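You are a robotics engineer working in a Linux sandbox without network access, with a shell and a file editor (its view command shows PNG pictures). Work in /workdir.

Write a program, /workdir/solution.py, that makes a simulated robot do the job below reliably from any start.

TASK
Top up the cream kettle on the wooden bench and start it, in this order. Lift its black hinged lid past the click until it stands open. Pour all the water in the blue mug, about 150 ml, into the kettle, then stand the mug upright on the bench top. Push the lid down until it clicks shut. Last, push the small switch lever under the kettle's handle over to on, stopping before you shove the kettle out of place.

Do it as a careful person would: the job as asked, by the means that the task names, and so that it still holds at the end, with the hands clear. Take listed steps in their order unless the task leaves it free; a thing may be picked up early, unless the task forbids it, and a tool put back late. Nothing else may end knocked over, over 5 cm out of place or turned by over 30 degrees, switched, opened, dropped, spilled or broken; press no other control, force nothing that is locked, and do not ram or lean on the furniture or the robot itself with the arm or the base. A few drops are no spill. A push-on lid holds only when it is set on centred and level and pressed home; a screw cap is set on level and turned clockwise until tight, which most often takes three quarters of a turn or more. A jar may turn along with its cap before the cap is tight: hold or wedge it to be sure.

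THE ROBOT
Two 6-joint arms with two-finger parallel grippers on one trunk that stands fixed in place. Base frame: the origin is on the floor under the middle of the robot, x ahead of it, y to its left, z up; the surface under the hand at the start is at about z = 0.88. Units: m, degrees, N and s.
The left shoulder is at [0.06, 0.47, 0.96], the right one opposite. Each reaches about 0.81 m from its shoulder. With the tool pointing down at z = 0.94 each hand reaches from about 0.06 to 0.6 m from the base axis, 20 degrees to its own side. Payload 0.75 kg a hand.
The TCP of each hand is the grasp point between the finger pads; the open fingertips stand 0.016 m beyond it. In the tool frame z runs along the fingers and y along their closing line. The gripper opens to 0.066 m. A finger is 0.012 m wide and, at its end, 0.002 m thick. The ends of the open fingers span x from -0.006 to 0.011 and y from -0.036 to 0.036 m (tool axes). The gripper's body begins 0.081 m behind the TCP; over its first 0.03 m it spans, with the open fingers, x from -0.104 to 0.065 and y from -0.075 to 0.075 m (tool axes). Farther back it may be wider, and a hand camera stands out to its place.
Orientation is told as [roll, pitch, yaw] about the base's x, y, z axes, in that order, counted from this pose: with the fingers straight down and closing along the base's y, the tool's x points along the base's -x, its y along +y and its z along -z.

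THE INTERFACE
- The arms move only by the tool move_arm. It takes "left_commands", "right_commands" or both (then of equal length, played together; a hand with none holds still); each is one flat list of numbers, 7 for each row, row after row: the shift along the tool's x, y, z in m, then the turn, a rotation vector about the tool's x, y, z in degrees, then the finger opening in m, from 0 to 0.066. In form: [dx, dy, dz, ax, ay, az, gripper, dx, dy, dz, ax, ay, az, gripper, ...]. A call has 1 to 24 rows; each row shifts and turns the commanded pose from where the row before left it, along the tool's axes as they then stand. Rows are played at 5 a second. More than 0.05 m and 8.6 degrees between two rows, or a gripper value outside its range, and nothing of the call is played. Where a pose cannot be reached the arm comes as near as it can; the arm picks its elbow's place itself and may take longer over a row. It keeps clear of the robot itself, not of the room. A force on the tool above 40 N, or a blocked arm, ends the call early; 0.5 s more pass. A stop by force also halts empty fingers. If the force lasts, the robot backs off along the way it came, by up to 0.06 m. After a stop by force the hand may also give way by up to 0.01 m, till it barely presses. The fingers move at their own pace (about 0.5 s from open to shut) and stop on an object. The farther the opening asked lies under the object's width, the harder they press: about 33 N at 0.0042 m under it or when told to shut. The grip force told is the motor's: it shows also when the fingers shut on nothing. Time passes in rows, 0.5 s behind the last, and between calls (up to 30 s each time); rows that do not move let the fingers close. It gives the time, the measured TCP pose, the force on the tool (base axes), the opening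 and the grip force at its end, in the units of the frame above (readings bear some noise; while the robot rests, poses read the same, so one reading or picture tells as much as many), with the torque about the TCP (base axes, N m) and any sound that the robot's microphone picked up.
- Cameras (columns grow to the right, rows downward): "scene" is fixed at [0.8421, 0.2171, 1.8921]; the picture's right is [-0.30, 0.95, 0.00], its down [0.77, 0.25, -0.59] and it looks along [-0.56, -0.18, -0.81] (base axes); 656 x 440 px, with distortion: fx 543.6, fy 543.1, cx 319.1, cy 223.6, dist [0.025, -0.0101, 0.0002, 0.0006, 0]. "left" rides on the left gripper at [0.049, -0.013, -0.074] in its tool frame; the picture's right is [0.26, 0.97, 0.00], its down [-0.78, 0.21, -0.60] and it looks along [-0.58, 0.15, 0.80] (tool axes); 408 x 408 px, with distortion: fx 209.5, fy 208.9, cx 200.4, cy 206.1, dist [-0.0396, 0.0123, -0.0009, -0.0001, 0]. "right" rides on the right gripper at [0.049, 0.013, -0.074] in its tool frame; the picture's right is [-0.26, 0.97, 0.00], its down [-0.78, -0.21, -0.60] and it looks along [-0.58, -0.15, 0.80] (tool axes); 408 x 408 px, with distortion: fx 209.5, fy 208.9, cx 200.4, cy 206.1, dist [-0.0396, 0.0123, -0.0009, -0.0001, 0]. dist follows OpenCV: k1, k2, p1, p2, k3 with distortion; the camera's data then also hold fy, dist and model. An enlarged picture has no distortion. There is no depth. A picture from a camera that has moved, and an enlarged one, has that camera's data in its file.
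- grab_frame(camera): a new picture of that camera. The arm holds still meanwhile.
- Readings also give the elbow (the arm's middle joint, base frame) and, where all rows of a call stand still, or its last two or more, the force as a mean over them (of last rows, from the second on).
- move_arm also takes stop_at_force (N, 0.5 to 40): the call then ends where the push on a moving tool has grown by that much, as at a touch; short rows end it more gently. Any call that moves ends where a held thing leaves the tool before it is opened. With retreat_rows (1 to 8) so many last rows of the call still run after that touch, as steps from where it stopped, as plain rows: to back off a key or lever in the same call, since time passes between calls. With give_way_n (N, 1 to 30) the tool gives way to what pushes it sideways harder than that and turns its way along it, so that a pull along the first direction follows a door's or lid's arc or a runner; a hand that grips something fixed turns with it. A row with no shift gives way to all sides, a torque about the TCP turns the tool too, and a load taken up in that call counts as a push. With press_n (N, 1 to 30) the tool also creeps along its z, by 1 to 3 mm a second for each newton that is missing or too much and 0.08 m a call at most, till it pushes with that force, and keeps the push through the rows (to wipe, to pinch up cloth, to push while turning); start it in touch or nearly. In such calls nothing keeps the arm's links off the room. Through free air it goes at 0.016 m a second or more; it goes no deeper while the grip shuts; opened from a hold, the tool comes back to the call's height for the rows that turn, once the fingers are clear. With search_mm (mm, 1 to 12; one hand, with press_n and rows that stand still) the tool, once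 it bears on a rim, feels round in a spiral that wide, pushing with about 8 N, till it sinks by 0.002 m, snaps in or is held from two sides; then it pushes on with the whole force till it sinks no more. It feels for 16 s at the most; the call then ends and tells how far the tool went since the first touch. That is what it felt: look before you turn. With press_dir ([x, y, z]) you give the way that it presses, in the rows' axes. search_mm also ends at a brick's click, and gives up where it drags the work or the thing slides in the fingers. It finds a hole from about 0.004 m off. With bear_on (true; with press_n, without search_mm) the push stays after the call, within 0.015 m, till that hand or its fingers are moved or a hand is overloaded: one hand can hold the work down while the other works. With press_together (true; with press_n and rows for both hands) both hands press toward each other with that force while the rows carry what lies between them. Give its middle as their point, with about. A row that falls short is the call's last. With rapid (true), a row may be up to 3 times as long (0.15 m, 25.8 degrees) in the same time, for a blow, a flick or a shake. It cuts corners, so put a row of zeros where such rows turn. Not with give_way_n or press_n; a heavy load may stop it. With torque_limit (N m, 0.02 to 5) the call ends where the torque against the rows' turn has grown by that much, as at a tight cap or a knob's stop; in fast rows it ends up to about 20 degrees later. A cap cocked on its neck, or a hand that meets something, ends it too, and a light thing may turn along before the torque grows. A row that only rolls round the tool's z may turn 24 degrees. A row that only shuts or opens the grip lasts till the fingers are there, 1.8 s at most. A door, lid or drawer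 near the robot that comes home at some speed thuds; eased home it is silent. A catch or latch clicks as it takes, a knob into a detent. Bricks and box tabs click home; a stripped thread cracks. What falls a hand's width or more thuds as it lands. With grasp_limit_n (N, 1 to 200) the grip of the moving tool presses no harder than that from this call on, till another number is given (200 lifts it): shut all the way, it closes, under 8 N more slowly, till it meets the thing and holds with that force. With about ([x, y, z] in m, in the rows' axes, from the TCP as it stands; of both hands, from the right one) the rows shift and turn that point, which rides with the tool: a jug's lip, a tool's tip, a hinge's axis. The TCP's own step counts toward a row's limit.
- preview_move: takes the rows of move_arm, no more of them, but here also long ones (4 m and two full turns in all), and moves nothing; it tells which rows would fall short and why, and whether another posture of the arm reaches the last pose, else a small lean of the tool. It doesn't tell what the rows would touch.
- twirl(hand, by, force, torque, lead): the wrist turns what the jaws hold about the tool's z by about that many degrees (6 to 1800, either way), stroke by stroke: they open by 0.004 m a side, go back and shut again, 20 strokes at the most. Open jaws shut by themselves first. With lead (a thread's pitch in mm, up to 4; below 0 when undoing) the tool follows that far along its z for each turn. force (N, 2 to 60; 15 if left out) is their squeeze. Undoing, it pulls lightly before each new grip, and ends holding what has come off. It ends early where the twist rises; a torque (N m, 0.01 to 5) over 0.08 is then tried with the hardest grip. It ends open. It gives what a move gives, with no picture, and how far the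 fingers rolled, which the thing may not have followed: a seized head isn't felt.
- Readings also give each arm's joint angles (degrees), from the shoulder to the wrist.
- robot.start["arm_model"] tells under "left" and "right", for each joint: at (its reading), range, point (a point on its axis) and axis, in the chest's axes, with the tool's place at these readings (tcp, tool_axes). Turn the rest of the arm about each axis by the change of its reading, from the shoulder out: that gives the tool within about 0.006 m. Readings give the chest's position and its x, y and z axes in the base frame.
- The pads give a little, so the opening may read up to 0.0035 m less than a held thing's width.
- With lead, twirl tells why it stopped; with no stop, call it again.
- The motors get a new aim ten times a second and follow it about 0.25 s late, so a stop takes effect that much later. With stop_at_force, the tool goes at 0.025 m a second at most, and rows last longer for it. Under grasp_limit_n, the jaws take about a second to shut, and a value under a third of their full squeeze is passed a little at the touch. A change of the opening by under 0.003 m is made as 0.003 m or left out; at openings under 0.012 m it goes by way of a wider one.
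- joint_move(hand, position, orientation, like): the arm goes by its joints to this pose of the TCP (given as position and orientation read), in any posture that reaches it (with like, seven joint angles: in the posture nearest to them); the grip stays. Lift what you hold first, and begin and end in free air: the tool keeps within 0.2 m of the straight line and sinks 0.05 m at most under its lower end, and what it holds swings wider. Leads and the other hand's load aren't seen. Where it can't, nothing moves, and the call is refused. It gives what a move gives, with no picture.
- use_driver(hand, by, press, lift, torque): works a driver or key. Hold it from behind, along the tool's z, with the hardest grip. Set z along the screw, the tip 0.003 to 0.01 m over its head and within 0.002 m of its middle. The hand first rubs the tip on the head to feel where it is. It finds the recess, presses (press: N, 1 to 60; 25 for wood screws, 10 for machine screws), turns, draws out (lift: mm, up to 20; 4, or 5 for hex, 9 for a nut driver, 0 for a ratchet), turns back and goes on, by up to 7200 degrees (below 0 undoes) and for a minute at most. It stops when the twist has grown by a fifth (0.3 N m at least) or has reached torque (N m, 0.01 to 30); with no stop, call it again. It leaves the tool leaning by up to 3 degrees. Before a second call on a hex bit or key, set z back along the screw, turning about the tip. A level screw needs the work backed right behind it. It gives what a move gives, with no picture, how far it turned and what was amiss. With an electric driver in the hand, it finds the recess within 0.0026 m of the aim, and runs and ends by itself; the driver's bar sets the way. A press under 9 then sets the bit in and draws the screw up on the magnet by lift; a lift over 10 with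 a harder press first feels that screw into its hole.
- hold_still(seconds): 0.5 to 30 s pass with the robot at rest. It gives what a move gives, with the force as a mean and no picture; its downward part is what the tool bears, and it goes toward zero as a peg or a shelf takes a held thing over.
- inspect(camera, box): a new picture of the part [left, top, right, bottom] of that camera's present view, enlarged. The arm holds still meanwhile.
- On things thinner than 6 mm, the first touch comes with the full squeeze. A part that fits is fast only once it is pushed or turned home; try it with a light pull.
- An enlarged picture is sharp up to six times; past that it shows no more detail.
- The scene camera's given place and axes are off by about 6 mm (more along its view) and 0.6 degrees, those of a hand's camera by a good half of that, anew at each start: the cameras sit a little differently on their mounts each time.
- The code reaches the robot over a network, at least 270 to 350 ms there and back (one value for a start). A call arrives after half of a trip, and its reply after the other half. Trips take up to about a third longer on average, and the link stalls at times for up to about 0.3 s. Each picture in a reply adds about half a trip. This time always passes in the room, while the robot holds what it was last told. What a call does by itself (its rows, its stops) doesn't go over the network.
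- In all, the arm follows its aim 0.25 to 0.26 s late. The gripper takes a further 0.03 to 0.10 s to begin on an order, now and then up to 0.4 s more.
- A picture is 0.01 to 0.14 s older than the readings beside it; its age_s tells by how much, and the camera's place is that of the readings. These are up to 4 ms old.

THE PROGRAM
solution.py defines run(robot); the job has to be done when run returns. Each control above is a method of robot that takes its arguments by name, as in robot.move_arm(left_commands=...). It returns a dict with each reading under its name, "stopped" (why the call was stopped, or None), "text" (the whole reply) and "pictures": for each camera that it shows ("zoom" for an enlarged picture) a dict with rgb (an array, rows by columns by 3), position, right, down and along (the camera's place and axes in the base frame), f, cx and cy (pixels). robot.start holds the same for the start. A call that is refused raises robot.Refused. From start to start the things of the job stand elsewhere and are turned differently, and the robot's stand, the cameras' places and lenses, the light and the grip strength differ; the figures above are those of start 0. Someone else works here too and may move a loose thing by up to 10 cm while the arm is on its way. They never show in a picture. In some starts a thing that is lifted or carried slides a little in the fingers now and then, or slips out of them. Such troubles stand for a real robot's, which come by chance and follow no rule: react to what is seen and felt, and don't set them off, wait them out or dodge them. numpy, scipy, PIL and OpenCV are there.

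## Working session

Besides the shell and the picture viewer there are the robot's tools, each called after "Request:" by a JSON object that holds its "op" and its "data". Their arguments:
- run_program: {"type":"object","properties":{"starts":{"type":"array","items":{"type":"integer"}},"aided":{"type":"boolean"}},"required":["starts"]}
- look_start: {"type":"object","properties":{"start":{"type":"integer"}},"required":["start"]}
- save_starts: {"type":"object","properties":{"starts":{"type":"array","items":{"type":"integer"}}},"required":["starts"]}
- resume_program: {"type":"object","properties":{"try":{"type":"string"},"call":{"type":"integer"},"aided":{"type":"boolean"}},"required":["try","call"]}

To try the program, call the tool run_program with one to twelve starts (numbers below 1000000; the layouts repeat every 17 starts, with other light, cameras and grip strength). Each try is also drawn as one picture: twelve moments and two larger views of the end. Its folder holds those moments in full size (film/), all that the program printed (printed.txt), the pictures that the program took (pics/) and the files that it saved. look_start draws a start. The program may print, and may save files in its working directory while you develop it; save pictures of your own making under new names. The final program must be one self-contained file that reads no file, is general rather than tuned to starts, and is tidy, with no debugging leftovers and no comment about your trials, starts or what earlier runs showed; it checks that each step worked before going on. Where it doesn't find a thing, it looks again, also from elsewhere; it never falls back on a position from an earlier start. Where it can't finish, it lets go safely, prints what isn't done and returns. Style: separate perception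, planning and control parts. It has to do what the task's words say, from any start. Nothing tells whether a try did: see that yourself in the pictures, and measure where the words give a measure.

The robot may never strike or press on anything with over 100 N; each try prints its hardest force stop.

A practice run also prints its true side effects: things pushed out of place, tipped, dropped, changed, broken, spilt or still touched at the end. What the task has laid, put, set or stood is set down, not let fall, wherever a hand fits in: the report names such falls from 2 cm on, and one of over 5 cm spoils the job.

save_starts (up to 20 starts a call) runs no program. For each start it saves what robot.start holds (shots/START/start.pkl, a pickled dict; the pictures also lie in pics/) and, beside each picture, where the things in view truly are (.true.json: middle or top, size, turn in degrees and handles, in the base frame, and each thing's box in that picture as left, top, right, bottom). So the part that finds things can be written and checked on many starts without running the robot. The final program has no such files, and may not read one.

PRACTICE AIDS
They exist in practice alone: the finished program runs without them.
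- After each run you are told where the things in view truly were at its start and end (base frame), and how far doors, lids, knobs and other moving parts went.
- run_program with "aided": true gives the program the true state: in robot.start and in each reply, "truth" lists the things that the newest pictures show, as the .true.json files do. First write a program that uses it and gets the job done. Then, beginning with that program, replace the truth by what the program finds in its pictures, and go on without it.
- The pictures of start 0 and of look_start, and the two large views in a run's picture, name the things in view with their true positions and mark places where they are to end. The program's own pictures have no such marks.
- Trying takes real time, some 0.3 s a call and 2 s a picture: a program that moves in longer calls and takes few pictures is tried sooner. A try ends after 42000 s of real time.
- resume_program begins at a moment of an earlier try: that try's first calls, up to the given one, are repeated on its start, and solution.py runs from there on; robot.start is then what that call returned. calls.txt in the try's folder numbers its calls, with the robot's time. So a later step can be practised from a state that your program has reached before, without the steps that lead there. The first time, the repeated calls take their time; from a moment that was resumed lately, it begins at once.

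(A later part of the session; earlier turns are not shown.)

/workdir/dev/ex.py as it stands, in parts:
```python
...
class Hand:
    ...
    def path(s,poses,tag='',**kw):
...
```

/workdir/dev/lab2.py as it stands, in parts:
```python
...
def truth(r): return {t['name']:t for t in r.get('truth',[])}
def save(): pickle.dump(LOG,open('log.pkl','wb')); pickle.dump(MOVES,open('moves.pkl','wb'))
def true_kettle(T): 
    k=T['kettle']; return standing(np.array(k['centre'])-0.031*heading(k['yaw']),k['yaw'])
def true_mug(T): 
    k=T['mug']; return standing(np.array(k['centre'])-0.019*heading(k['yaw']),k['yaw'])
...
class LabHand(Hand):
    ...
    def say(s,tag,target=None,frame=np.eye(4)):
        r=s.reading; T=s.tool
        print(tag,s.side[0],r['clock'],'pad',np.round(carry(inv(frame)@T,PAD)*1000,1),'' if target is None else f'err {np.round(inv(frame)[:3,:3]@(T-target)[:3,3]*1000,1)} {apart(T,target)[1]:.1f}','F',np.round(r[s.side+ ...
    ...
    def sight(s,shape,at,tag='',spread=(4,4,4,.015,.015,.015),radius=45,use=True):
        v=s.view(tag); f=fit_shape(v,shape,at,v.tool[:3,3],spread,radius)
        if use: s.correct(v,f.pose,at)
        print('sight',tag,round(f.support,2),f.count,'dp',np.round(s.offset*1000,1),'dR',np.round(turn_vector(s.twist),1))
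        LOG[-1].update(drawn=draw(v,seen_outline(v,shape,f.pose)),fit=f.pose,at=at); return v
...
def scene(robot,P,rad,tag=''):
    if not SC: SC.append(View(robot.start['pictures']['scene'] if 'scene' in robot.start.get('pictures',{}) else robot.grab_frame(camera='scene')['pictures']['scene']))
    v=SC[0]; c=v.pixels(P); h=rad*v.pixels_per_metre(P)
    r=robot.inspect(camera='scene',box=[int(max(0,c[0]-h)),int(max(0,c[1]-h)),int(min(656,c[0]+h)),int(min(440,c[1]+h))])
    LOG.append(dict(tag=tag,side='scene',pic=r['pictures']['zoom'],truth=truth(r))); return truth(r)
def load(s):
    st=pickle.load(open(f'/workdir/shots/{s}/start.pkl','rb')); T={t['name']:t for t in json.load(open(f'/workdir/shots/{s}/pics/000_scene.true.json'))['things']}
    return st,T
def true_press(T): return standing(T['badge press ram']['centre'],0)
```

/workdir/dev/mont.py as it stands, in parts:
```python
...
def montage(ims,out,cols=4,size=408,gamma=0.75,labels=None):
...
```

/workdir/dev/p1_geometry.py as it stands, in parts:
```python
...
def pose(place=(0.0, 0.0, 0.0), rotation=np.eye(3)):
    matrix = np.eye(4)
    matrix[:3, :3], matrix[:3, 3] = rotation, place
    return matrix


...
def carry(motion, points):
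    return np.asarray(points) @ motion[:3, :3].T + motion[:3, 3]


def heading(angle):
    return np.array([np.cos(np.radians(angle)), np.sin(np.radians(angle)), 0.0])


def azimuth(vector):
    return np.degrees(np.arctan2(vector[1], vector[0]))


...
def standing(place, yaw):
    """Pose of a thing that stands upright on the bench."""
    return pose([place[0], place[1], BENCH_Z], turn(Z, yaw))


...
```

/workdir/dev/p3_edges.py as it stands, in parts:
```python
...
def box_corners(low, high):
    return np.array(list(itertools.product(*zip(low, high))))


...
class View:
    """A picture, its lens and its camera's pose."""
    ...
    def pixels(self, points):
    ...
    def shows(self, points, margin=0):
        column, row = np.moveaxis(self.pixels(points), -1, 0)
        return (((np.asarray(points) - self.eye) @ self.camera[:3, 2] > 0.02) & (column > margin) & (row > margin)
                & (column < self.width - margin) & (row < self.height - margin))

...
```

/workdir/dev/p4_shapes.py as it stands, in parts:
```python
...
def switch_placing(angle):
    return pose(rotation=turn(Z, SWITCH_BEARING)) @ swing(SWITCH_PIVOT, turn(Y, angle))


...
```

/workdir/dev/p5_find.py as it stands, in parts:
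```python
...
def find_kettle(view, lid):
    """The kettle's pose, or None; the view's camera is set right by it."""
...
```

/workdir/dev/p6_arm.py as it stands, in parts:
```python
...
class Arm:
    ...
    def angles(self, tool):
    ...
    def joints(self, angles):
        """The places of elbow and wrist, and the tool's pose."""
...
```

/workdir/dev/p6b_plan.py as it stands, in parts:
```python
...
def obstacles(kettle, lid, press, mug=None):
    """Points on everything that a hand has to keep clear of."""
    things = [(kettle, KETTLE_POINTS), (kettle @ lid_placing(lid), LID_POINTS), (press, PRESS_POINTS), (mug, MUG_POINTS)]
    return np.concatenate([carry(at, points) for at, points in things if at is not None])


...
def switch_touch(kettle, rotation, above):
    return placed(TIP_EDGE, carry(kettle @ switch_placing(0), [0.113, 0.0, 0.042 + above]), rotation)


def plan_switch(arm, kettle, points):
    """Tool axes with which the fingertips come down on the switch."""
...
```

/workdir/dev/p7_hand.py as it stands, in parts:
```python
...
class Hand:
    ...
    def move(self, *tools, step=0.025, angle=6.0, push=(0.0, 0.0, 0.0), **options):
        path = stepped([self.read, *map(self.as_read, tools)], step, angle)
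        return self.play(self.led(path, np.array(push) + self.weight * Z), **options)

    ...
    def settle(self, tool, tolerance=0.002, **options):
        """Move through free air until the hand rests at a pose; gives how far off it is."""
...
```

```bash
cd /workdir; cp solution.py dev/exp_pour.py; cat > solution.py <<'E'
import sys; sys.path.insert(0,'/workdir/dev')
from lab2 import *
def run(robot):
    try: go(robot)
    finally: save()
def state(robot,K,tag):
    T=scene(robot,carry(K@switch_placing(0),[0.11,0,0.06]),0.13,tag); k=T.get('kettle',{}); print('  truth',tag,k.get('centre'),k.get('tilt'),k.get('yaw'),'switch',T.get('kettle switch',{}).get('now')); return T
def go(robot):
    T=truth(robot.start); K=true_kettle(T); M=true_mug(T); P=true_press(T)
    L=LabHand(robot,'left')
    LR=pose([0.26,0.25,1.19],aim(-45,45))
    L.move(LR); L.sight(kettle_outline,K,'ready')
    o=plan_switch(L.arm,K,obstacles(K,0,P,M)); print(np.round(o[:6],3)); rot=o[-1]
    b=heading(azimuth(rot[:,2])); S=K@switch_placing(0)
    for back,up in ((0.10,0.12),(0.05,0.06),(0.02,0.03)):
        G=pose(-back*b)@switch_touch(K,rot,up); e=L.settle(G); L.say('st',G,S); L.sight(kettle_outline,K,'l')
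    L.opening=0.0; G=switch_touch(K,rot,0.012); L.settle(G); L.say('above',G,S); L.sight(kettle_outline,K,'shut',use=False); state(robot,K,'above')
    G=switch_touch(K,rot,0.0); L.move(G,step=0.003); L.say('touch',G,S)
    for F in (0,1.5,3,4.5,6,7.5,9,11):
        G=switch_touch(K,rot,-0.004); L.move(G,push=-F*Z); L.say(f'push {F}',G,S); T=state(robot,K,f'push {F}')
        if 'click' in L.reading['text'] or T.get('kettle switch',{}).get('now',0)>13: break
    L.move(switch_touch(K,rot,0.03),step=0.008); L.opening=WIDE
    for back,up in ((0.02,0.03),(0.05,0.06)):
        G=pose(-back*b)@switch_touch(K,rot,up); L.move(G); L.sight(partial(kettle_outline,switch=14),K,'after')
    state(robot,K,'end'); L.move(pose(-0.1*b)@switch_touch(K,rot,0.12),LR)
E
```

```text
(no output)
```

Request:
{"op": "run_program", "data": {"starts": [0,11,8], "aided": true}}

```text
start 0: the program ran to its end; ended at 36 s after 29 calls; force stops 0; side effects: none; picture: runs/014_start0/film.png
truly, at the start (base frame, m): kettle lid middle [0.449, -0.105, 1.095], turned to -0.0 degrees (shut 0.0, open 82.0); mug middle [0.369, -0.327, 0.927], turned -95.0 degrees; kettle middle [0.45, -0.077, 0.994], turned 90.0 degrees; merchandise bench top [0.615, -0.4, 0.88], turned -90.0 degrees; kettle switch middle [0.547, -0.053, 0.918], turned to -0.0 degrees (shut 0.0, open 14.0); heat press heat knob middle [0.4, 0.427, 0.932], turned to 0.0 degrees (shut 0.0, open 270.0); badge press ram middle [0.565, -0.35, 1.027], slid to -0.0 (shut 0.0, open 0.078); heat press lid middle [0.579, 0.65, 1.217], turned to 55.0 degrees (shut -1.0, open 55.0); badge press lever middle [0.621, -0.35, 1.255], turned to -0.0 degrees (shut 0.0, open 60.0); badge blank middle [0.35, -0.688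, 0.882], turned -90.0 degrees; badge blank middle [0.44, -0.688, 0.882], turned -90.0 degrees
truly, at the end (base frame, m): kettle lid middle [0.449, -0.105, 1.095], turned to -0.0 degrees (shut 0.0, open 82.0); mug middle [0.369, -0.327, 0.927], turned -95.0 degrees; kettle middle [0.45, -0.077, 0.994], turned 90.0 degrees; merchandise bench top [0.615, -0.4, 0.88], turned -90.0 degrees; kettle switch middle [0.546, -0.053, 0.909], turned to 14.0 degrees (shut 0.0, open 14.0); badge press ram middle [0.565, -0.35, 1.027], slid to -0.0 (shut 0.0, open 0.078); badge press lever middle [0.621, -0.35, 1.255], turned to -0.0 degrees (shut 0.0, open 60.0); badge blank middle [0.35, -0.688, 0.882], turned -90.0 degrees; badge blank middle [0.44, -0.688, 0.882], turned -90.0 degrees
truly, parts that move: kettle lid turns from 0 (shut) to 82 (open) degrees: -0 at the start, -0 to -0 on the way, -0 at the end; kettle switch turns from 0 (shut) to 14 (open) degrees: -0 at the start, -0 to 14 on the way, 14 at the end; heat press heat knob turns from 0 (shut) to 270 (open) degrees: 0 at the start, 0 to 0 on the way, 0 at the end; badge press ram slides from 0 (shut) to 78 (open) mm: -0 at the start, -0 to -0 on the way, -0 at the end; heat press lid turns from -1 (shut) to 55 (open) degrees: 55 at the start, 55 to 55 on the way, 55 at the end; badge press lever turns from 0 (shut) to 60 (open) degrees: -0 at the start, -0 to -0 on the way, -0 at the end
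sight ready 0.8 262 dp [-3.6  2.6 -2.4] dR [-1.6  2.3  1.9]
[  1.966 -31.     32.    -90.      0.015   1.01 ]
st l 7.9 pad [152.4 101.  166.6] err [0.8 1.2 0.5] 1.2 F [-20   9  -5] q [29 31 63 51 54 18] g 0.0659 0.1
sight l 0.71 99 dp [-1.5  5.3  3.5] dR [-2.3  2.2  1.3]
st l 12.2 pad [135.3  51.4 107.2] err [-0.4 -0.9  0.9] 0.1 F [ 25 -15  -1] q [34 42 56 52 48 18] g 0.0659 0.1
sight l 0.63 65 dp [1.2 4.2 2.7] dR [-2.5  2.8  1. ]
st l 14.1 pad [125.2  24.9  77.6] err [-1.   1.   1.3] 0.4 F [-19  14   0] q [36 48 51 51 46 20] g 0.0659 0.1
sight l 0.59 56 dp [0.9 4.1 3.8] dR [-2.5  2.5  1.2]
above l 18.0 pad [120.4   4.7  59.5] err [ 0.5 -0.1  1.2] 0.3 F [ 0  0 -9] q [37 54 43 49 46 23] g 0.0 22.8
sight shut 0.63 47 dp [0.9 4.1 3.8] dR [-2.5  2.5  1.2]
  truth above [0.45, -0.077, 0.994] 0 90.0 switch -0.0
touch l 20.9 pad [117.4   5.8  47.2] err [-2.4  1.   0.9] 0.2 F [ 4 -2  6] q [37 54 46 50 44 20] g 0.0 23.1
push 0 l 21.9 pad [118.1   5.1  47. ] err [-1.8  0.3  4.7] 0.4 F [-23  14   3] q [37 54 45 51 44 20] g 0.0 23.1
  truth push 0 [0.45, -0.077, 0.994] 0 90.0 switch 0.4
push 1.5 l 23.3 pad [119.    4.2  46.3] err [-0.9 -0.6  4. ] 0.5 F [-4  3  6] q [37 54 45 51 44 20] g 0.0 22.8
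  truth push 1.5 [0.45, -0.077, 0.994] 0 90.0 switch 1.4
   ! left 24.8  heard: click
push 3 l 24.8 pad [119.4   5.5  37. ] err [-0.4  0.6 -5.3] 0.6 F [ 4 -4  7] q [37 55 45 51 44 20] g 0.0 23.0
  truth push 3 [0.45, -0.077, 0.994] 0 90.0 switch 14.0
sight after 0.62 58 dp [0.1 5.7 5.2] dR [-2.7  2.2  1.5]
sight after 0.64 66 dp [-0.7  6.2  3.9] dR [-3.   1.9  1.6]
  truth end [0.45, -0.077, 0.994] 0 90.0 switch 14.0

start 11: the program ran to its end; ended at 47 s after 41 calls; force stops 0; side effects: none; picture: runs/014_start11/film.png
truly, at the start (base frame, m): kettle lid middle [0.504, -0.047, 1.095], turned to -0.0 degrees (shut 0.0, open 82.0); mug middle [0.362, -0.275, 0.927], turned -89.0 degrees; kettle middle [0.505, -0.019, 0.994], turned 90.0 degrees; merchandise bench top [0.565, -0.5, 0.88], turned -90.0 degrees; kettle switch middle [0.602, 0.005, 0.918], turned to -0.0 degrees (shut 0.0, open 14.0); heat press lid middle [0.529, 0.55, 1.217], turned to 55.0 degrees (shut -1.0, open 55.0); badge press ram middle [0.515, -0.45, 1.027], slid to -0.0 (shut 0.0, open 0.078); heat press heat knob middle [0.35, 0.327, 0.932], turned to 0.0 degrees (shut 0.0, open 270.0); badge press lever middle [0.571, -0.45, 1.255], turned to -0.0 degrees (shut 0.0, open 60.0); heat press power switch middle [0.356, 0.277, 0.934], turned to -12.0 degrees (shut -12.0, open 12.0); badge blank middle [0.405, -0.63, 0.882], turned -90.0 degrees; badge blank middle [0.495, -0.63, 0.882], turned -90.0 degrees; badge blank middle [0.585, -0.63, 0.882], turned -90.0 degrees
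truly, at the end (base frame, m): kettle lid middle [0.504, -0.047, 1.095], turned to -0.0 degrees (shut 0.0, open 82.0); mug middle [0.362, -0.275, 0.927], turned -89.0 degrees; kettle middle [0.505, -0.019, 0.994], turned 90.0 degrees; merchandise bench top [0.565, -0.5, 0.88], turned -90.0 degrees; kettle switch middle [0.602, 0.005, 0.918], turned to -0.0 degrees (shut 0.0, open 14.0); badge press ram middle [0.515, -0.45, 1.027], slid to -0.0 (shut 0.0, open 0.078); badge press lever middle [0.571, -0.45, 1.255], turned to -0.0 degrees (shut 0.0, open 60.0); badge blank middle [0.405, -0.63, 0.882], turned -90.0 degrees; badge blank middle [0.495, -0.63, 0.882], turned -90.0 degrees; heat press lid middle [0.529, 0.55, 1.217], turned to 55.0 degrees (shut -1.0, open 55.0); badge blank middle [0.585, -0.63, 0.882], turned -90.0 degrees
truly, parts that move: kettle lid turns from 0 (shut) to 82 (open) degrees: -0 at the start, -0 to -0 on the way, -0 at the end; kettle switch turns from 0 (shut) to 14 (open) degrees: -0 at the start, -0 to -0 on the way, -0 at the end; heat press lid turns from -1 (shut) to 55 (open) degrees: 55 at the start, 55 to 55 on the way, 55 at the end; badge press ram slides from 0 (shut) to 78 (open) mm: -0 at the start, -0 to -0 on the way, -0 at the end; heat press heat knob turns from 0 (shut) to 270 (open) degrees: 0 at the start, 0 to 0 on the way, 0 at the end; badge press lever turns from 0 (shut) to 60 (open) degrees: -0 at the start, -0 to -0 on the way, -0 at the end; heat press power switch turns from -12 (shut) to 12 (open) degrees: -12 at the start, -12 to -12 on the way, -12 at the end
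21 N
push 0 l 25.0 pad [121.    4.1  53.9] err [ 1.  -0.6 11.7] 1.2 F [ 20 -10   9] q [30 60 34 52 53 22] g 0.0 26.2
  truth push 0 [0.505, -0.019, 0.994] 0 90.0 switch -0.0
   ! left 26.5  the left forearm leant on something, up to 21 N
push 1.5 l 26.5 pad [120.9   4.   53.9] err [ 0.9 -0.7 11.7] 1.3 F [-6  5  8] q [30 60 34 52 53 22] g 0.0 25.5
  truth push 1.5 [0.505, -0.019, 0.994] 0 90.0 switch -0.0
   ! left 28.0  the left forearm leant on something, up to 24 N
push 3 l 28.0 pad [121.3   4.2  53.5] err [ 1.3 -0.4 11.3] 1.5 F [12 -5 11] q [30 60 35 52 53 21] g 0.0 25.8
  truth push 3 [0.505, -0.019, 0.994] 0 90.0 switch -0.0
   ! left 29.5  the left forearm leant on something, up to 27 N
push 4.5 l 29.5 pad [120.6   4.4  53.4] err [ 0.6 -0.3 11.2] 1.5 F [10 -5 14] q [30 60 35 52 53 21] g 0.0 26.0
  truth push 4.5 [0.505, -0.019, 0.994] 0 90.0 switch -0.0
   ! left 31.0  the left forearm leant on something, up to 31 N hardest press of base, trunk or arm so far: 31 N
push 6 l 31.0 pad [121.4   4.9  52.2] err [ 1.4  0.2 10. ] 1.3 F [10 -5 15] q [30 60 35 52 53 21] g 0.0 25.6
  truth push 6 [0.505, -0.019, 0.994] 0 90.0 switch -0.0
   ! left 32.5  the left forearm leant on something, up to 32 N hardest press of base, trunk or arm so far: 32 N
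push 7.5 l 32.5 pad [121.3   6.1  50.7] err [1.3 1.3 8.6] 0.8 F [-28  16  14] q [30 60 35 51 53 22] g 0.0 25.4
  truth push 7.5 [0.505, -0.019, 0.994] 0 90.0 switch -0.0
   ! left 34.0  the left forearm leant on something, up to 31 N hardest press of base, trunk or arm so far: 32 N
push 9 l 34.0 pad [121.6   6.2  50.3] err [1.6 1.5 8.2] 0.8 F [-24  13  16] q [30 60 35 51 53 23] g 0.0 25.9
  truth push 9 [0.505, -0.019, 0.994] 0 90.0 switch -0.0
   ! left 35.9 stopped in row 1 (left hand): the arm was blocked (forearm on something out the left forearm leant on something, up to 45 N hardest press of base, trunk or arm so far: 45 N
push 11 l 35.9 pad [121.5   6.3  50.3] err [1.5 1.5 8.2] 0.9 F [-22  11   0] q [30 60 35 50 53 23] g 0.0 25.7
  truth push 11 [0.505, -0.019, 0.994] 0 90.0 switch -0.0
   ! left 38.0  hardest press of base, trunk or arm so far: 45 N
   ! left 39.5  hardest press of base, trunk or arm so far: 45 N
sight after 0.51 45 dp [1.3 8.4 2.8] dR [-1.4 -0.9  1.8]
   ! left 41.4  hardest press of base, trunk or arm so far: 45 N
sight after 0.64 66 dp [-2.9 10.1  6. ] dR [-1.7 -1.9  2.4]
  truth end [0.505, -0.019, 0.994] 0 90.0 switch -0.0
   ! left 47.2  hardest press of base, trunk or arm so far: 45 N

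start 8: the program ran to its end; ended at 34 s after 27 calls; force stops 0; side effects: none; picture: runs/014_start8/film.png
truly, at the start (base frame, m): kettle lid middle [0.391, 0.003, 1.095], turned to -0.0 degrees (shut 0.0, open 82.0); mug middle [0.411, -0.237, 0.927], turned 80.0 degrees; kettle middle [0.392, 0.031, 0.994], turned 90.0 degrees; merchandise bench top [0.615, -0.45, 0.88], turned -90.0 degrees; kettle switch middle [0.489, 0.055, 0.918], turned to -0.0 degrees (shut 0.0, open 14.0); badge blank middle [0.292, -0.58, 0.882], turned -90.0 degrees; badge press ram middle [0.565, -0.4, 1.027], slid to -0.0 (shut 0.0, open 0.078); badge blank middle [0.382, -0.58, 0.882], turned -90.0 degrees; heat press lid middle [0.579, 0.6, 1.217], turned to 55.0 degrees (shut -1.0, open 55.0); badge press lever middle [0.621, -0.4, 1.255], turned to -0.0 degrees (shut 0.0, open 60.0); badge blank middle [0.472, -0.58, 0.882], turned -90.0 degrees
truly, at the end (base frame, m): kettle lid middle [0.391, 0.003, 1.095], turned to -0.0 degrees (shut 0.0, open 82.0); mug middle [0.411, -0.237, 0.927], turned 80.0 degrees; kettle middle [0.392, 0.031, 0.994], turned 90.0 degrees; merchandise bench top [0.615, -0.45, 0.88], turned -90.0 degrees; kettle switch middle [0.488, 0.055, 0.909], turned to 14.0 degrees (shut 0.0, open 14.0); badge blank middle [0.292, -0.58, 0.882], turned -90.0 degrees; badge press ram middle [0.565, -0.4, 1.027], slid to -0.0 (shut 0.0, open 0.078); badge blank middle [0.382, -0.58, 0.882], turned -90.0 degrees; badge press lever middle [0.621, -0.4, 1.255], turned to -0.0 degrees (shut 0.0, open 60.0); badge blank middle [0.472, -0.58, 0.882], turned -90.0 degrees; kettle base middle [0.392, 0.0, 0.891], turned 90.0 degrees
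truly, parts that move: kettle lid turns from 0 (shut) to 82 (open) degrees: -0 at the start, -0 to -0 on the way, -0 at the end; kettle switch turns from 0 (shut) to 14 (open) degrees: -0 at the start, -0 to 14 on the way, 14 at the end; badge press ram slides from 0 (shut) to 78 (open) mm: -0 at the start, -0 to -0 on the way, -0 at the end; heat press lid turns from -1 (shut) to 55 (open) degrees: 55 at the start, 55 to 55 on the way, 55 at the end; badge press lever turns from 0 (shut) to 60 (open) degrees: -0 at the start, -0 to -0 on the way, -0 at the end; heat press power switch turns from -12 (shut) to 12 (open) degrees: -12 at the start, -12 to -12 on the way, -12 at the end
sight ready 0.66 226 dp [-1.7  0.4 -1.7] dR [ 0.8 -0.7  1.3]
[  0.171 -45.     39.    -60.      0.024   0.063]
st l 9.7 pad [167.7  89.3 167.8] err [-0.6  0.4 -1.2] 0.5 F [2 0 6] q [ 18  22  75  52  73 -23] g 0.0659 0.0
sight l 0.64 80 dp [-1.9 -3.9 -3.3] dR [1.2 0.1 0.1]
st l 11.8 pad [143.8  46.2 109.5] err [0.2 0.8 0.5] 0.6 F [2 0 5] q [ 24  27  78  55  62 -28] g 0.0659 0.1
sight l 0.66 64 dp [-0.2 -1.6 -0.2] dR [ 1.5  0.5 -0.9]
st l 13.7 pad [128.3  19.7  78. ] err [-0.6  0.4 -0.9] 0.2 F [0 2 4] q [ 27  31  79  57  55 -30] g 0.0659 0.0
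sight l 0.58 48 dp [-2.4 -0.4 -2.5] dR [1.4 1.  0.1]
above l 15.6 pad [119.4   1.2  61.7] err [ 0.3 -0.6  0.7] 0.6 F [-15   8   0] q [ 29  34  76  58  54 -30] g 0.0 17.5
sight shut 0.61 48 dp [-2.4 -0.4 -2.5] dR [1.4 1.  0.1]
  truth above [0.392, 0.031, 0.994] 0 90.0 switch -0.0
touch l 18.8 pad [118.6   1.6  50.2] err [-0.4 -0.2  1.2] 0.4 F [-7  4  4] q [ 29  35  76  59  53 -31] g 0.0 17.5
push 0 l 19.9 pad [118.7   1.4  49.8] err [-0.3 -0.4  4.8] 0.5 F [-10   4   6] q [ 29  35  76  59  53 -32] g 0.0 17.9
  truth push 0 [0.392, 0.031, 0.994] 0 90.0 switch 0.6
push 1.5 l 21.3 pad [119.    0.9  49.5] err [ 0.  -0.9  4.5] 0.6 F [ 3 -1 12] q [ 29  35  76  59  53 -32] g 0.0 17.1
  truth push 1.5 [0.392, 0.031, 0.994] 0 90.0 switch 0.9
   ! left 22.8  heard: click
push 3 l 22.8 pad [118.6   2.3  40. ] err [-0.4  0.3 -5. ] 0.6 F [2 1 9] q [ 29  36  77  59  53 -32] g 0.0 17.1
  truth push 3 [0.392, 0.031, 0.994] 0 90.0 switch 14.0
sight after 0.59 49 dp [-2.5  0.5 -1.3] dR [ 1.6  0.8 -0.1]
sight after 0.6 57 dp [-2.5  0.5 -1.2] dR [ 1.2  0.9 -0. ]
  truth end [0.392, 0.031, 0.994] 0 90.0 switch 14.0
```

View /workdir/runs/014_start11/film.png

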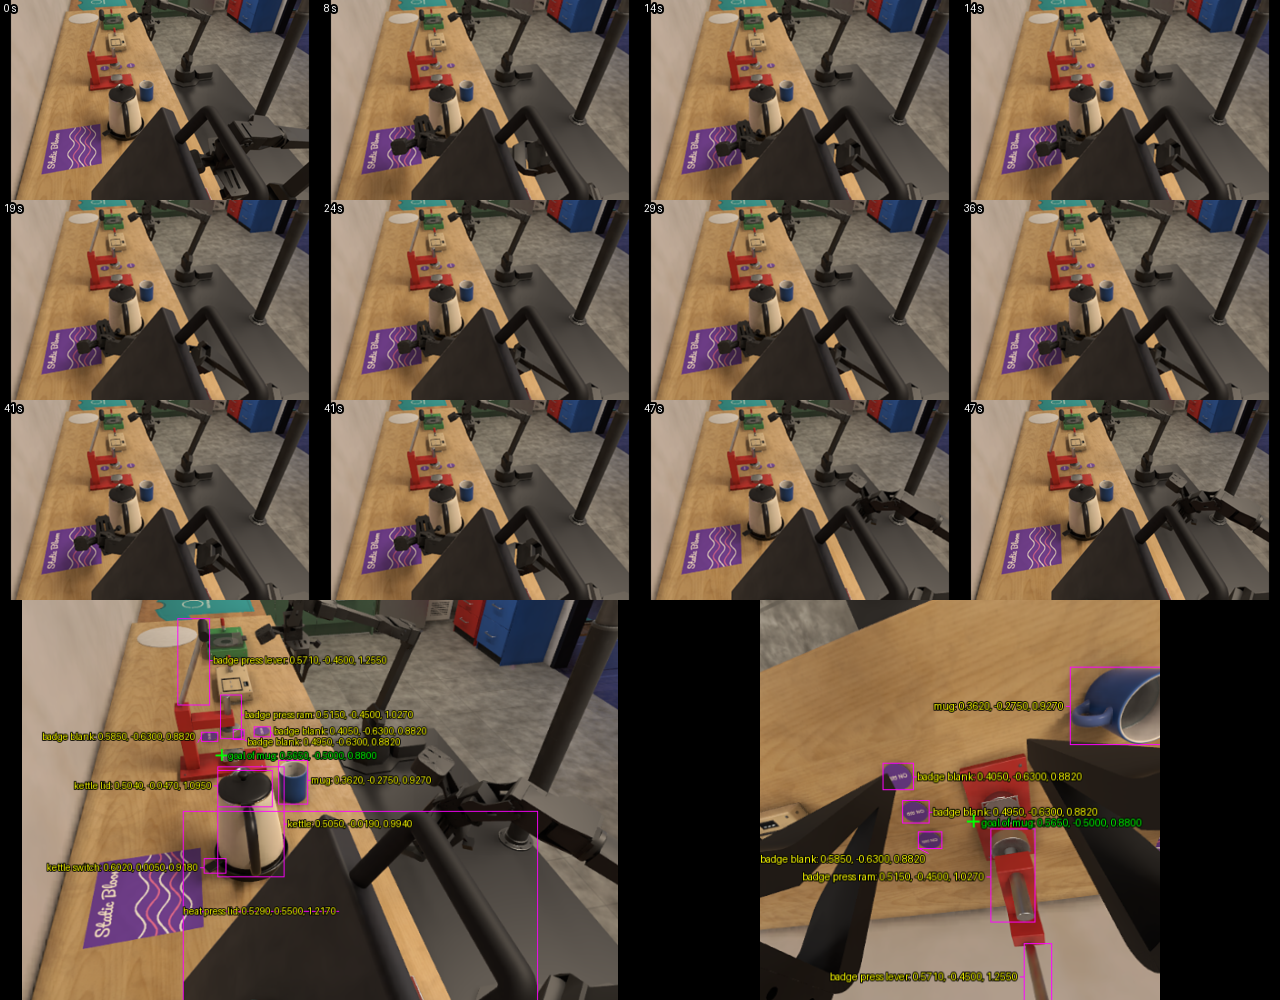

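```bash
cd /workdir; head -20 runs/014_start11/printed.txt | cut -c1-200; python3 - <<'E'
import json
for s in range(17):
    T={t['name']:t for t in json.load(open(f'/workdir/shots/{s}/pics/000_scene.true.json'))['things']}
    for c in ('left','right'):
        try: T.update({t['name']:t for t in json.load(open(f'/workdir/shots/{s}/pics/000_{c}.true.json'))['things']})
        except Exception as e: pass
    print(s,T['kettle lid']['centre'][:2],T['merchandise bench']['top'][:2],T.get('heat press lid',{}).get('centre'),T.get('heat press heat knob',{}).get('centre'),[n for n in T if n not in ('kettle lid','mug','kettle','merchandise bench','kettle switch','badge blank','badge press ram','badge press lever','heat press lid','heat press heat knob','heat press power switch')])
E
```

```text
sight ready 0.78 332 dp [-9.5  2.   0.4] dR [-0.2 -0.2 -2. ]
[  7.22  -38.     32.    -90.      0.016   1.248]
st l 10.5 pad [153.1  99.1 166.8] err [ 0.7 -0.2  0.6] 0.3 F [ 3 -3  6] q [20 39 50 53 63 20] g 0.066 0.1
sight l 0.81 86 dp [ 1.6  6.  10.4] dR [-1.3 -2.1 -0.8]
st l 16.0 pad [135.7  51.7 105.2] err [-0.5 -0.4 -1. ] 0.1 F [ 1 -2  5] q [26 48 46 53 58 20] g 0.066 0.0
sight l 0.56 55 dp [3.6 7.4 9.5] dR [-1.3 -1.6 -0.8]
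st l 18.9 pad [125.9  22.4  76.5] err [-0.5 -1.3  0.3] 0.3 F [-22  12  -1] q [28 55 39 52 56 22] g 0.066 0.1
sight l 0.53 48 dp [3.9 7.6 9.4] dR [-1.1 -1.3 -1. ]
above l 21.0 pad [119.9   5.6  58.5] err [-0.   0.8  0.3] 0.2 F [-27  15   0] q [30 60 33 50 55 24] g 0.0 25.6
sight shut 0.57 41 dp [3.9 7.6 9.4] dR [-1.1 -1.3 -1. ]
  truth above [0.505, -0.019, 0.994] 0 90.0 switch -0.0
   ! left 24.0  the left forearm leant on something, up to 19 N
touch l 24.0 pad [121.2   4.   54.1] err [ 1.2 -0.7  7.9] 0.9 F [ 21 -10   9] q [30 60 34 51 54 22] g 0.0 25.4
   ! left 25.0  the left forearm leant on something, up to 21 N
push 0 l 25.0 pad [121.    4.1  53.9] err [ 1.  -0.6 11.7] 1.2 F [ 20 -10   9] q [30 60 34 52 53 22] g 0.0 26.2
  truth push 0 [0.505, -0.019, 0.994] 0 90.0 switch -0.0
   ! left 26.5  the left forearm leant on something, up to 21 N
push 1.5 l 26.5 pad [120.9   4.   53.9] err [ 0.9 -0.7 11.7] 1.3 F [-6  5  8] q [30 60 34 52 53 22] g 0.0 25.5
  truth push 1.5 [0.505, -0.019, 0.994] 0 90.0 switch -0.0
   ! left 28.0  the left forearm leant on something, up to 24 N
0 [0.449, -0.105] [0.615, -0.4] [0.579, 0.65, 1.217] [0.4, 0.427, 0.932] []
1 [0.399, -0.095] [0.565, -0.4] [0.529, 0.65, 1.217] [0.35, 0.427, 0.932] []
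2 [0.449, -0.046] [0.615, -0.45] [0.579, 0.6, 1.217] [0.4, 0.377, 0.932] []
3 [0.449, -0.056] [0.615, -0.4] [0.579, 0.65, 1.217] [0.4, 0.427, 0.932] []
4 [0.449, -0.073] [0.615, -0.35] [0.579, 0.7, 1.217] [0.4, 0.477, 0.932] []
5 [0.399, -0.095] [0.565, -0.5] [0.529, 0.55, 1.217] [0.35, 0.327, 0.932] []
6 [0.399, -0.079] [0.565, -0.45] [0.529, 0.6, 1.217] [0.35, 0.377, 0.932] []
7 [0.449, -0.071] [0.615, -0.35] [0.579, 0.7, 1.217] [0.4, 0.477, 0.932] []
8 [0.391, 0.003] [0.615, -0.45] [0.579, 0.6, 1.217] None []
9 [0.403, 0.003] [0.615, -0.45] [0.579, 0.6, 1.217] [0.4, 0.377, 0.932] []
10 [0.449, -0.019] [0.615, -0.4] [0.579, 0.65, 1.217] [0.4, 0.427, 0.932] []
11 [0.504, -0.047] [0.565, -0.5] [0.529, 0.55, 1.217] [0.35, 0.327, 0.932] []
12 [0.499, -0.001] [0.665, -0.5] [0.629, 0.55, 1.217] None []
13 [0.449, 0.024] [0.615, -0.25] [0.579, 0.8, 1.217] [0.4, 0.577, 0.932] []
14 [0.501, 0.003] [0.615, -0.45] [0.579, 0.6, 1.217] None []
15 [0.449, -0.095] [0.615, -0.4] [0.579, 0.65, 1.217] [0.4, 0.427, 0.932] []
16 [0.449, -0.028] [0.615, -0.45] [0.579, 0.6, 1.217] None []
```

```bash
cd /workdir/dev; python3 - <<'E'
from lab2 import *
ims=[];lab=[]
for s,c in ((0,'left'),(11,'left'),(0,'scene'),(4,'scene'),(13,'scene'),(8,'scene'),(12,'scene'),(1,'scene'),(6,'scene')):
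    st,T=load(s); ims.append(st['pictures'][c]['rgb']); lab.append(f'{s} {c}')
montage(ims,'/workdir/tmp/a.png',cols=3,size=520,labels=lab,gamma=0.6)
st,T=load(11); A=Arm(st,'left'); print(A.upper,A.fore,A.hand)
mv=pickle.load(open('/workdir/runs/014_start11/moves.pkl','rb'))
for m in mv[-22:-8]:
    e,w,t=A.joints(A.angles(m['read'])); print(m['reading']['clock'],m['reading']['left_elbow'],e,w,t[:3,3])
print(st['arm_model']['left'])
E
```

```text
0.30588098992908985 0.30000609993798455 0.19970663484221046
9.4 [0.2809, 0.387, 1.155] [0.2804 0.387  1.1552] [0.5611 0.2813 1.159 ] [0.5993 0.1169 1.0523]
10.5 [0.2809, 0.387, 1.155] [0.281  0.3874 1.1547] [0.562  0.2823 1.1573] [0.6001 0.1179 1.0506]
12.8 [0.299, 0.3581, 1.1139] [0.2989 0.3579 1.1148] [0.5696 0.2309 1.091 ] [0.5984 0.0672 0.9803]
13.8 [0.2981, 0.357, 1.116] [0.2976 0.3569 1.1159] [0.5674 0.2284 1.0886] [0.5983 0.0651 0.9778]
14.9 [0.2969, 0.3561, 1.116] [0.297  0.3565 1.1166] [0.5669 0.2271 1.0963] [0.5992 0.0637 0.9861]
16.0 [0.2982, 0.3561, 1.1148] [0.2977 0.3564 1.1154] [0.5674 0.2274 1.0899] [0.5977 0.064  0.9791]
17.9 [0.3059, 0.3381, 1.084] [0.3063 0.3382 1.0847] [0.5699 0.1971 1.0606] [0.5997 0.0338 0.9496]
18.9 [0.3069, 0.3381, 1.0819] [0.3071 0.3375 1.0823] [0.5709 0.196  1.0614] [0.6019 0.0324 0.9512]
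21.0 [0.312, 0.3259, 1.0579] [0.3116 0.3264 1.0584] [0.5718 0.1778 1.0435] [0.6048 0.0146 0.9333]
24.0 [0.3119, 0.326, 1.0571] [0.3117 0.3264 1.058 ] [0.5717 0.1781 1.0371] [0.6066 0.0139 0.9289]
25.0 [0.3111, 0.3271, 1.0591] [0.3113 0.3266 1.0596] [0.571  0.1784 1.0363] [0.6064 0.0139 0.9287]
26.5 [0.3111, 0.3271, 1.0591] [0.3111 0.3266 1.0598] [0.5708 0.1782 1.0363] [0.6064 0.0138 0.9287]
28.0 [0.3109, 0.327, 1.0599] [0.3111 0.3268 1.0602] [0.5708 0.1786 1.0359] [0.6066 0.0142 0.9283]
29.5 [0.3109, 0.327, 1.0599] [0.3109 0.3269 1.0608] [0.5705 0.1787 1.0355] [0.6059 0.014  0.9282]
{'at': [-0.14, -19.23, 0.0, 90.78, 0.1, 108.93, -0.17], 'range': [[-175.0, 175.0], [-104.0, 70.0], [0.0, 0.0], [2.0, 178.0], [-175.0, 175.0], [-105.0, 126.0], [-175.0, 175.0]], 'point': [[0.06, 0.47, -0.048], [0.06, 0.47, 0.0], [0.06, 0.47, 0.0], [0.0174, 0.4699, 0.3029], [0.2071, 0.4704, 0.3662], [0.302, 0.4706, 0.3978], [0.3011, 0.4704, 0.2931]], 'axis': [[0.0, 0.0, -1.0], [-0.0025, 1.0, 0.0], [0.0, 0.0, 0.0], [-0.0025, 1.0, 0.0], [-0.9486, -0.0023, -0.3165], [-0.0019, 1.0, -0.0017], [0.0083, 0.0017, 1.0]], 'slides': [False, False, False, False, False, False, False], 'tcp': [0.3004, 0.4703, 0.1981], 'tool_axes': [[-1.0, 0.0003, 0.0075], [0.0003, 1.0, -0.0017], [-0.0075, -0.0017, -1.0]]}
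```

View /workdir/tmp/a.png

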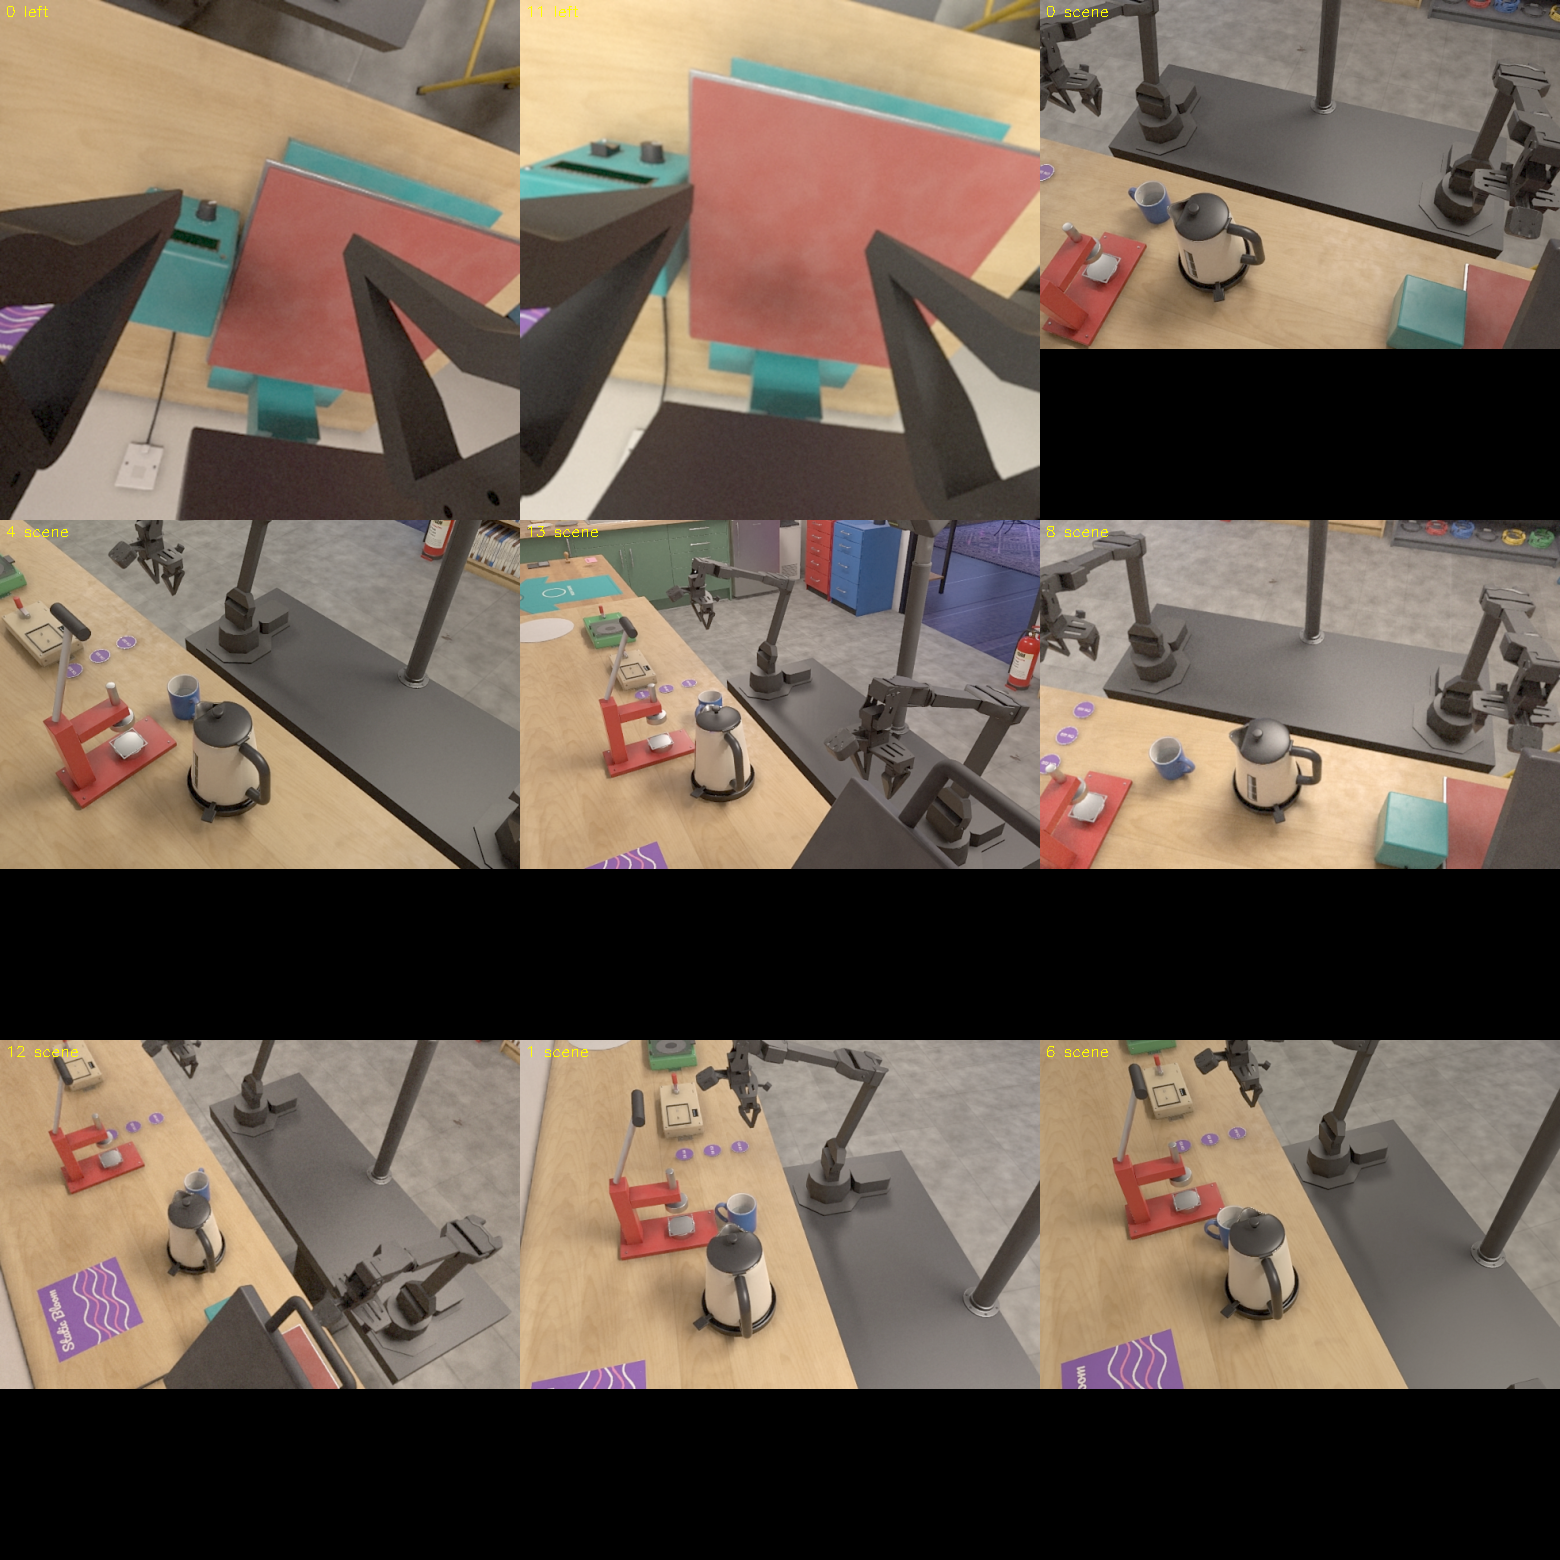

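```bash
cd /workdir/dev; python3 - <<'E'
from lab2 import *
ims=[]
def boxdraw(v,im,lo,hi,at,s=1,col=(255,255,0)):
    C=carry(at,box_corners(lo,hi)); uv=v.pixels(C)
    for i in range(8):
        for j in range(i):
            if bin(i^j).count('1')==1:
                P=v.pixels(np.linspace(C[i],C[j],12)); ok=v.shows(np.linspace(C[i],C[j],12),-300)
                if ok.all(): cv2.polylines(im,[np.round(P*s).astype(np.int32)],False,col,1,cv2.LINE_AA)
for s,c in ((0,'left'),(4,'left'),(0,'scene'),(8,'scene'),(13,'left'),(12,'left')):
    st,T=load(s); v=View(st['pictures'][c]); H=standing(np.array(T['merchandise bench']['top'][:2])+[-0.05,1.05],0)
    if c=='scene':
        k=find_kettle(v,0); K=true_kettle(T); v.camera=K@inv(k)@v.camera
    sc=2; im=cv2.resize(v.picture['rgb'],None,fx=sc,fy=sc)
    boxdraw(v,im,(-0.155,-0.31,0),(-0.0,-0.195,0.13),H,sc); boxdraw(v,im,(-0.19,-0.19,0.08),(0.19,0.19,0.11),H,sc,(0,255,0))
    if c=='scene': im=im[-500:,-600:]
    ims.append(im)
montage(ims,'/workdir/tmp/a.png',cols=3,size=600,gamma=0.6)
E
```

```text
(no output)
```

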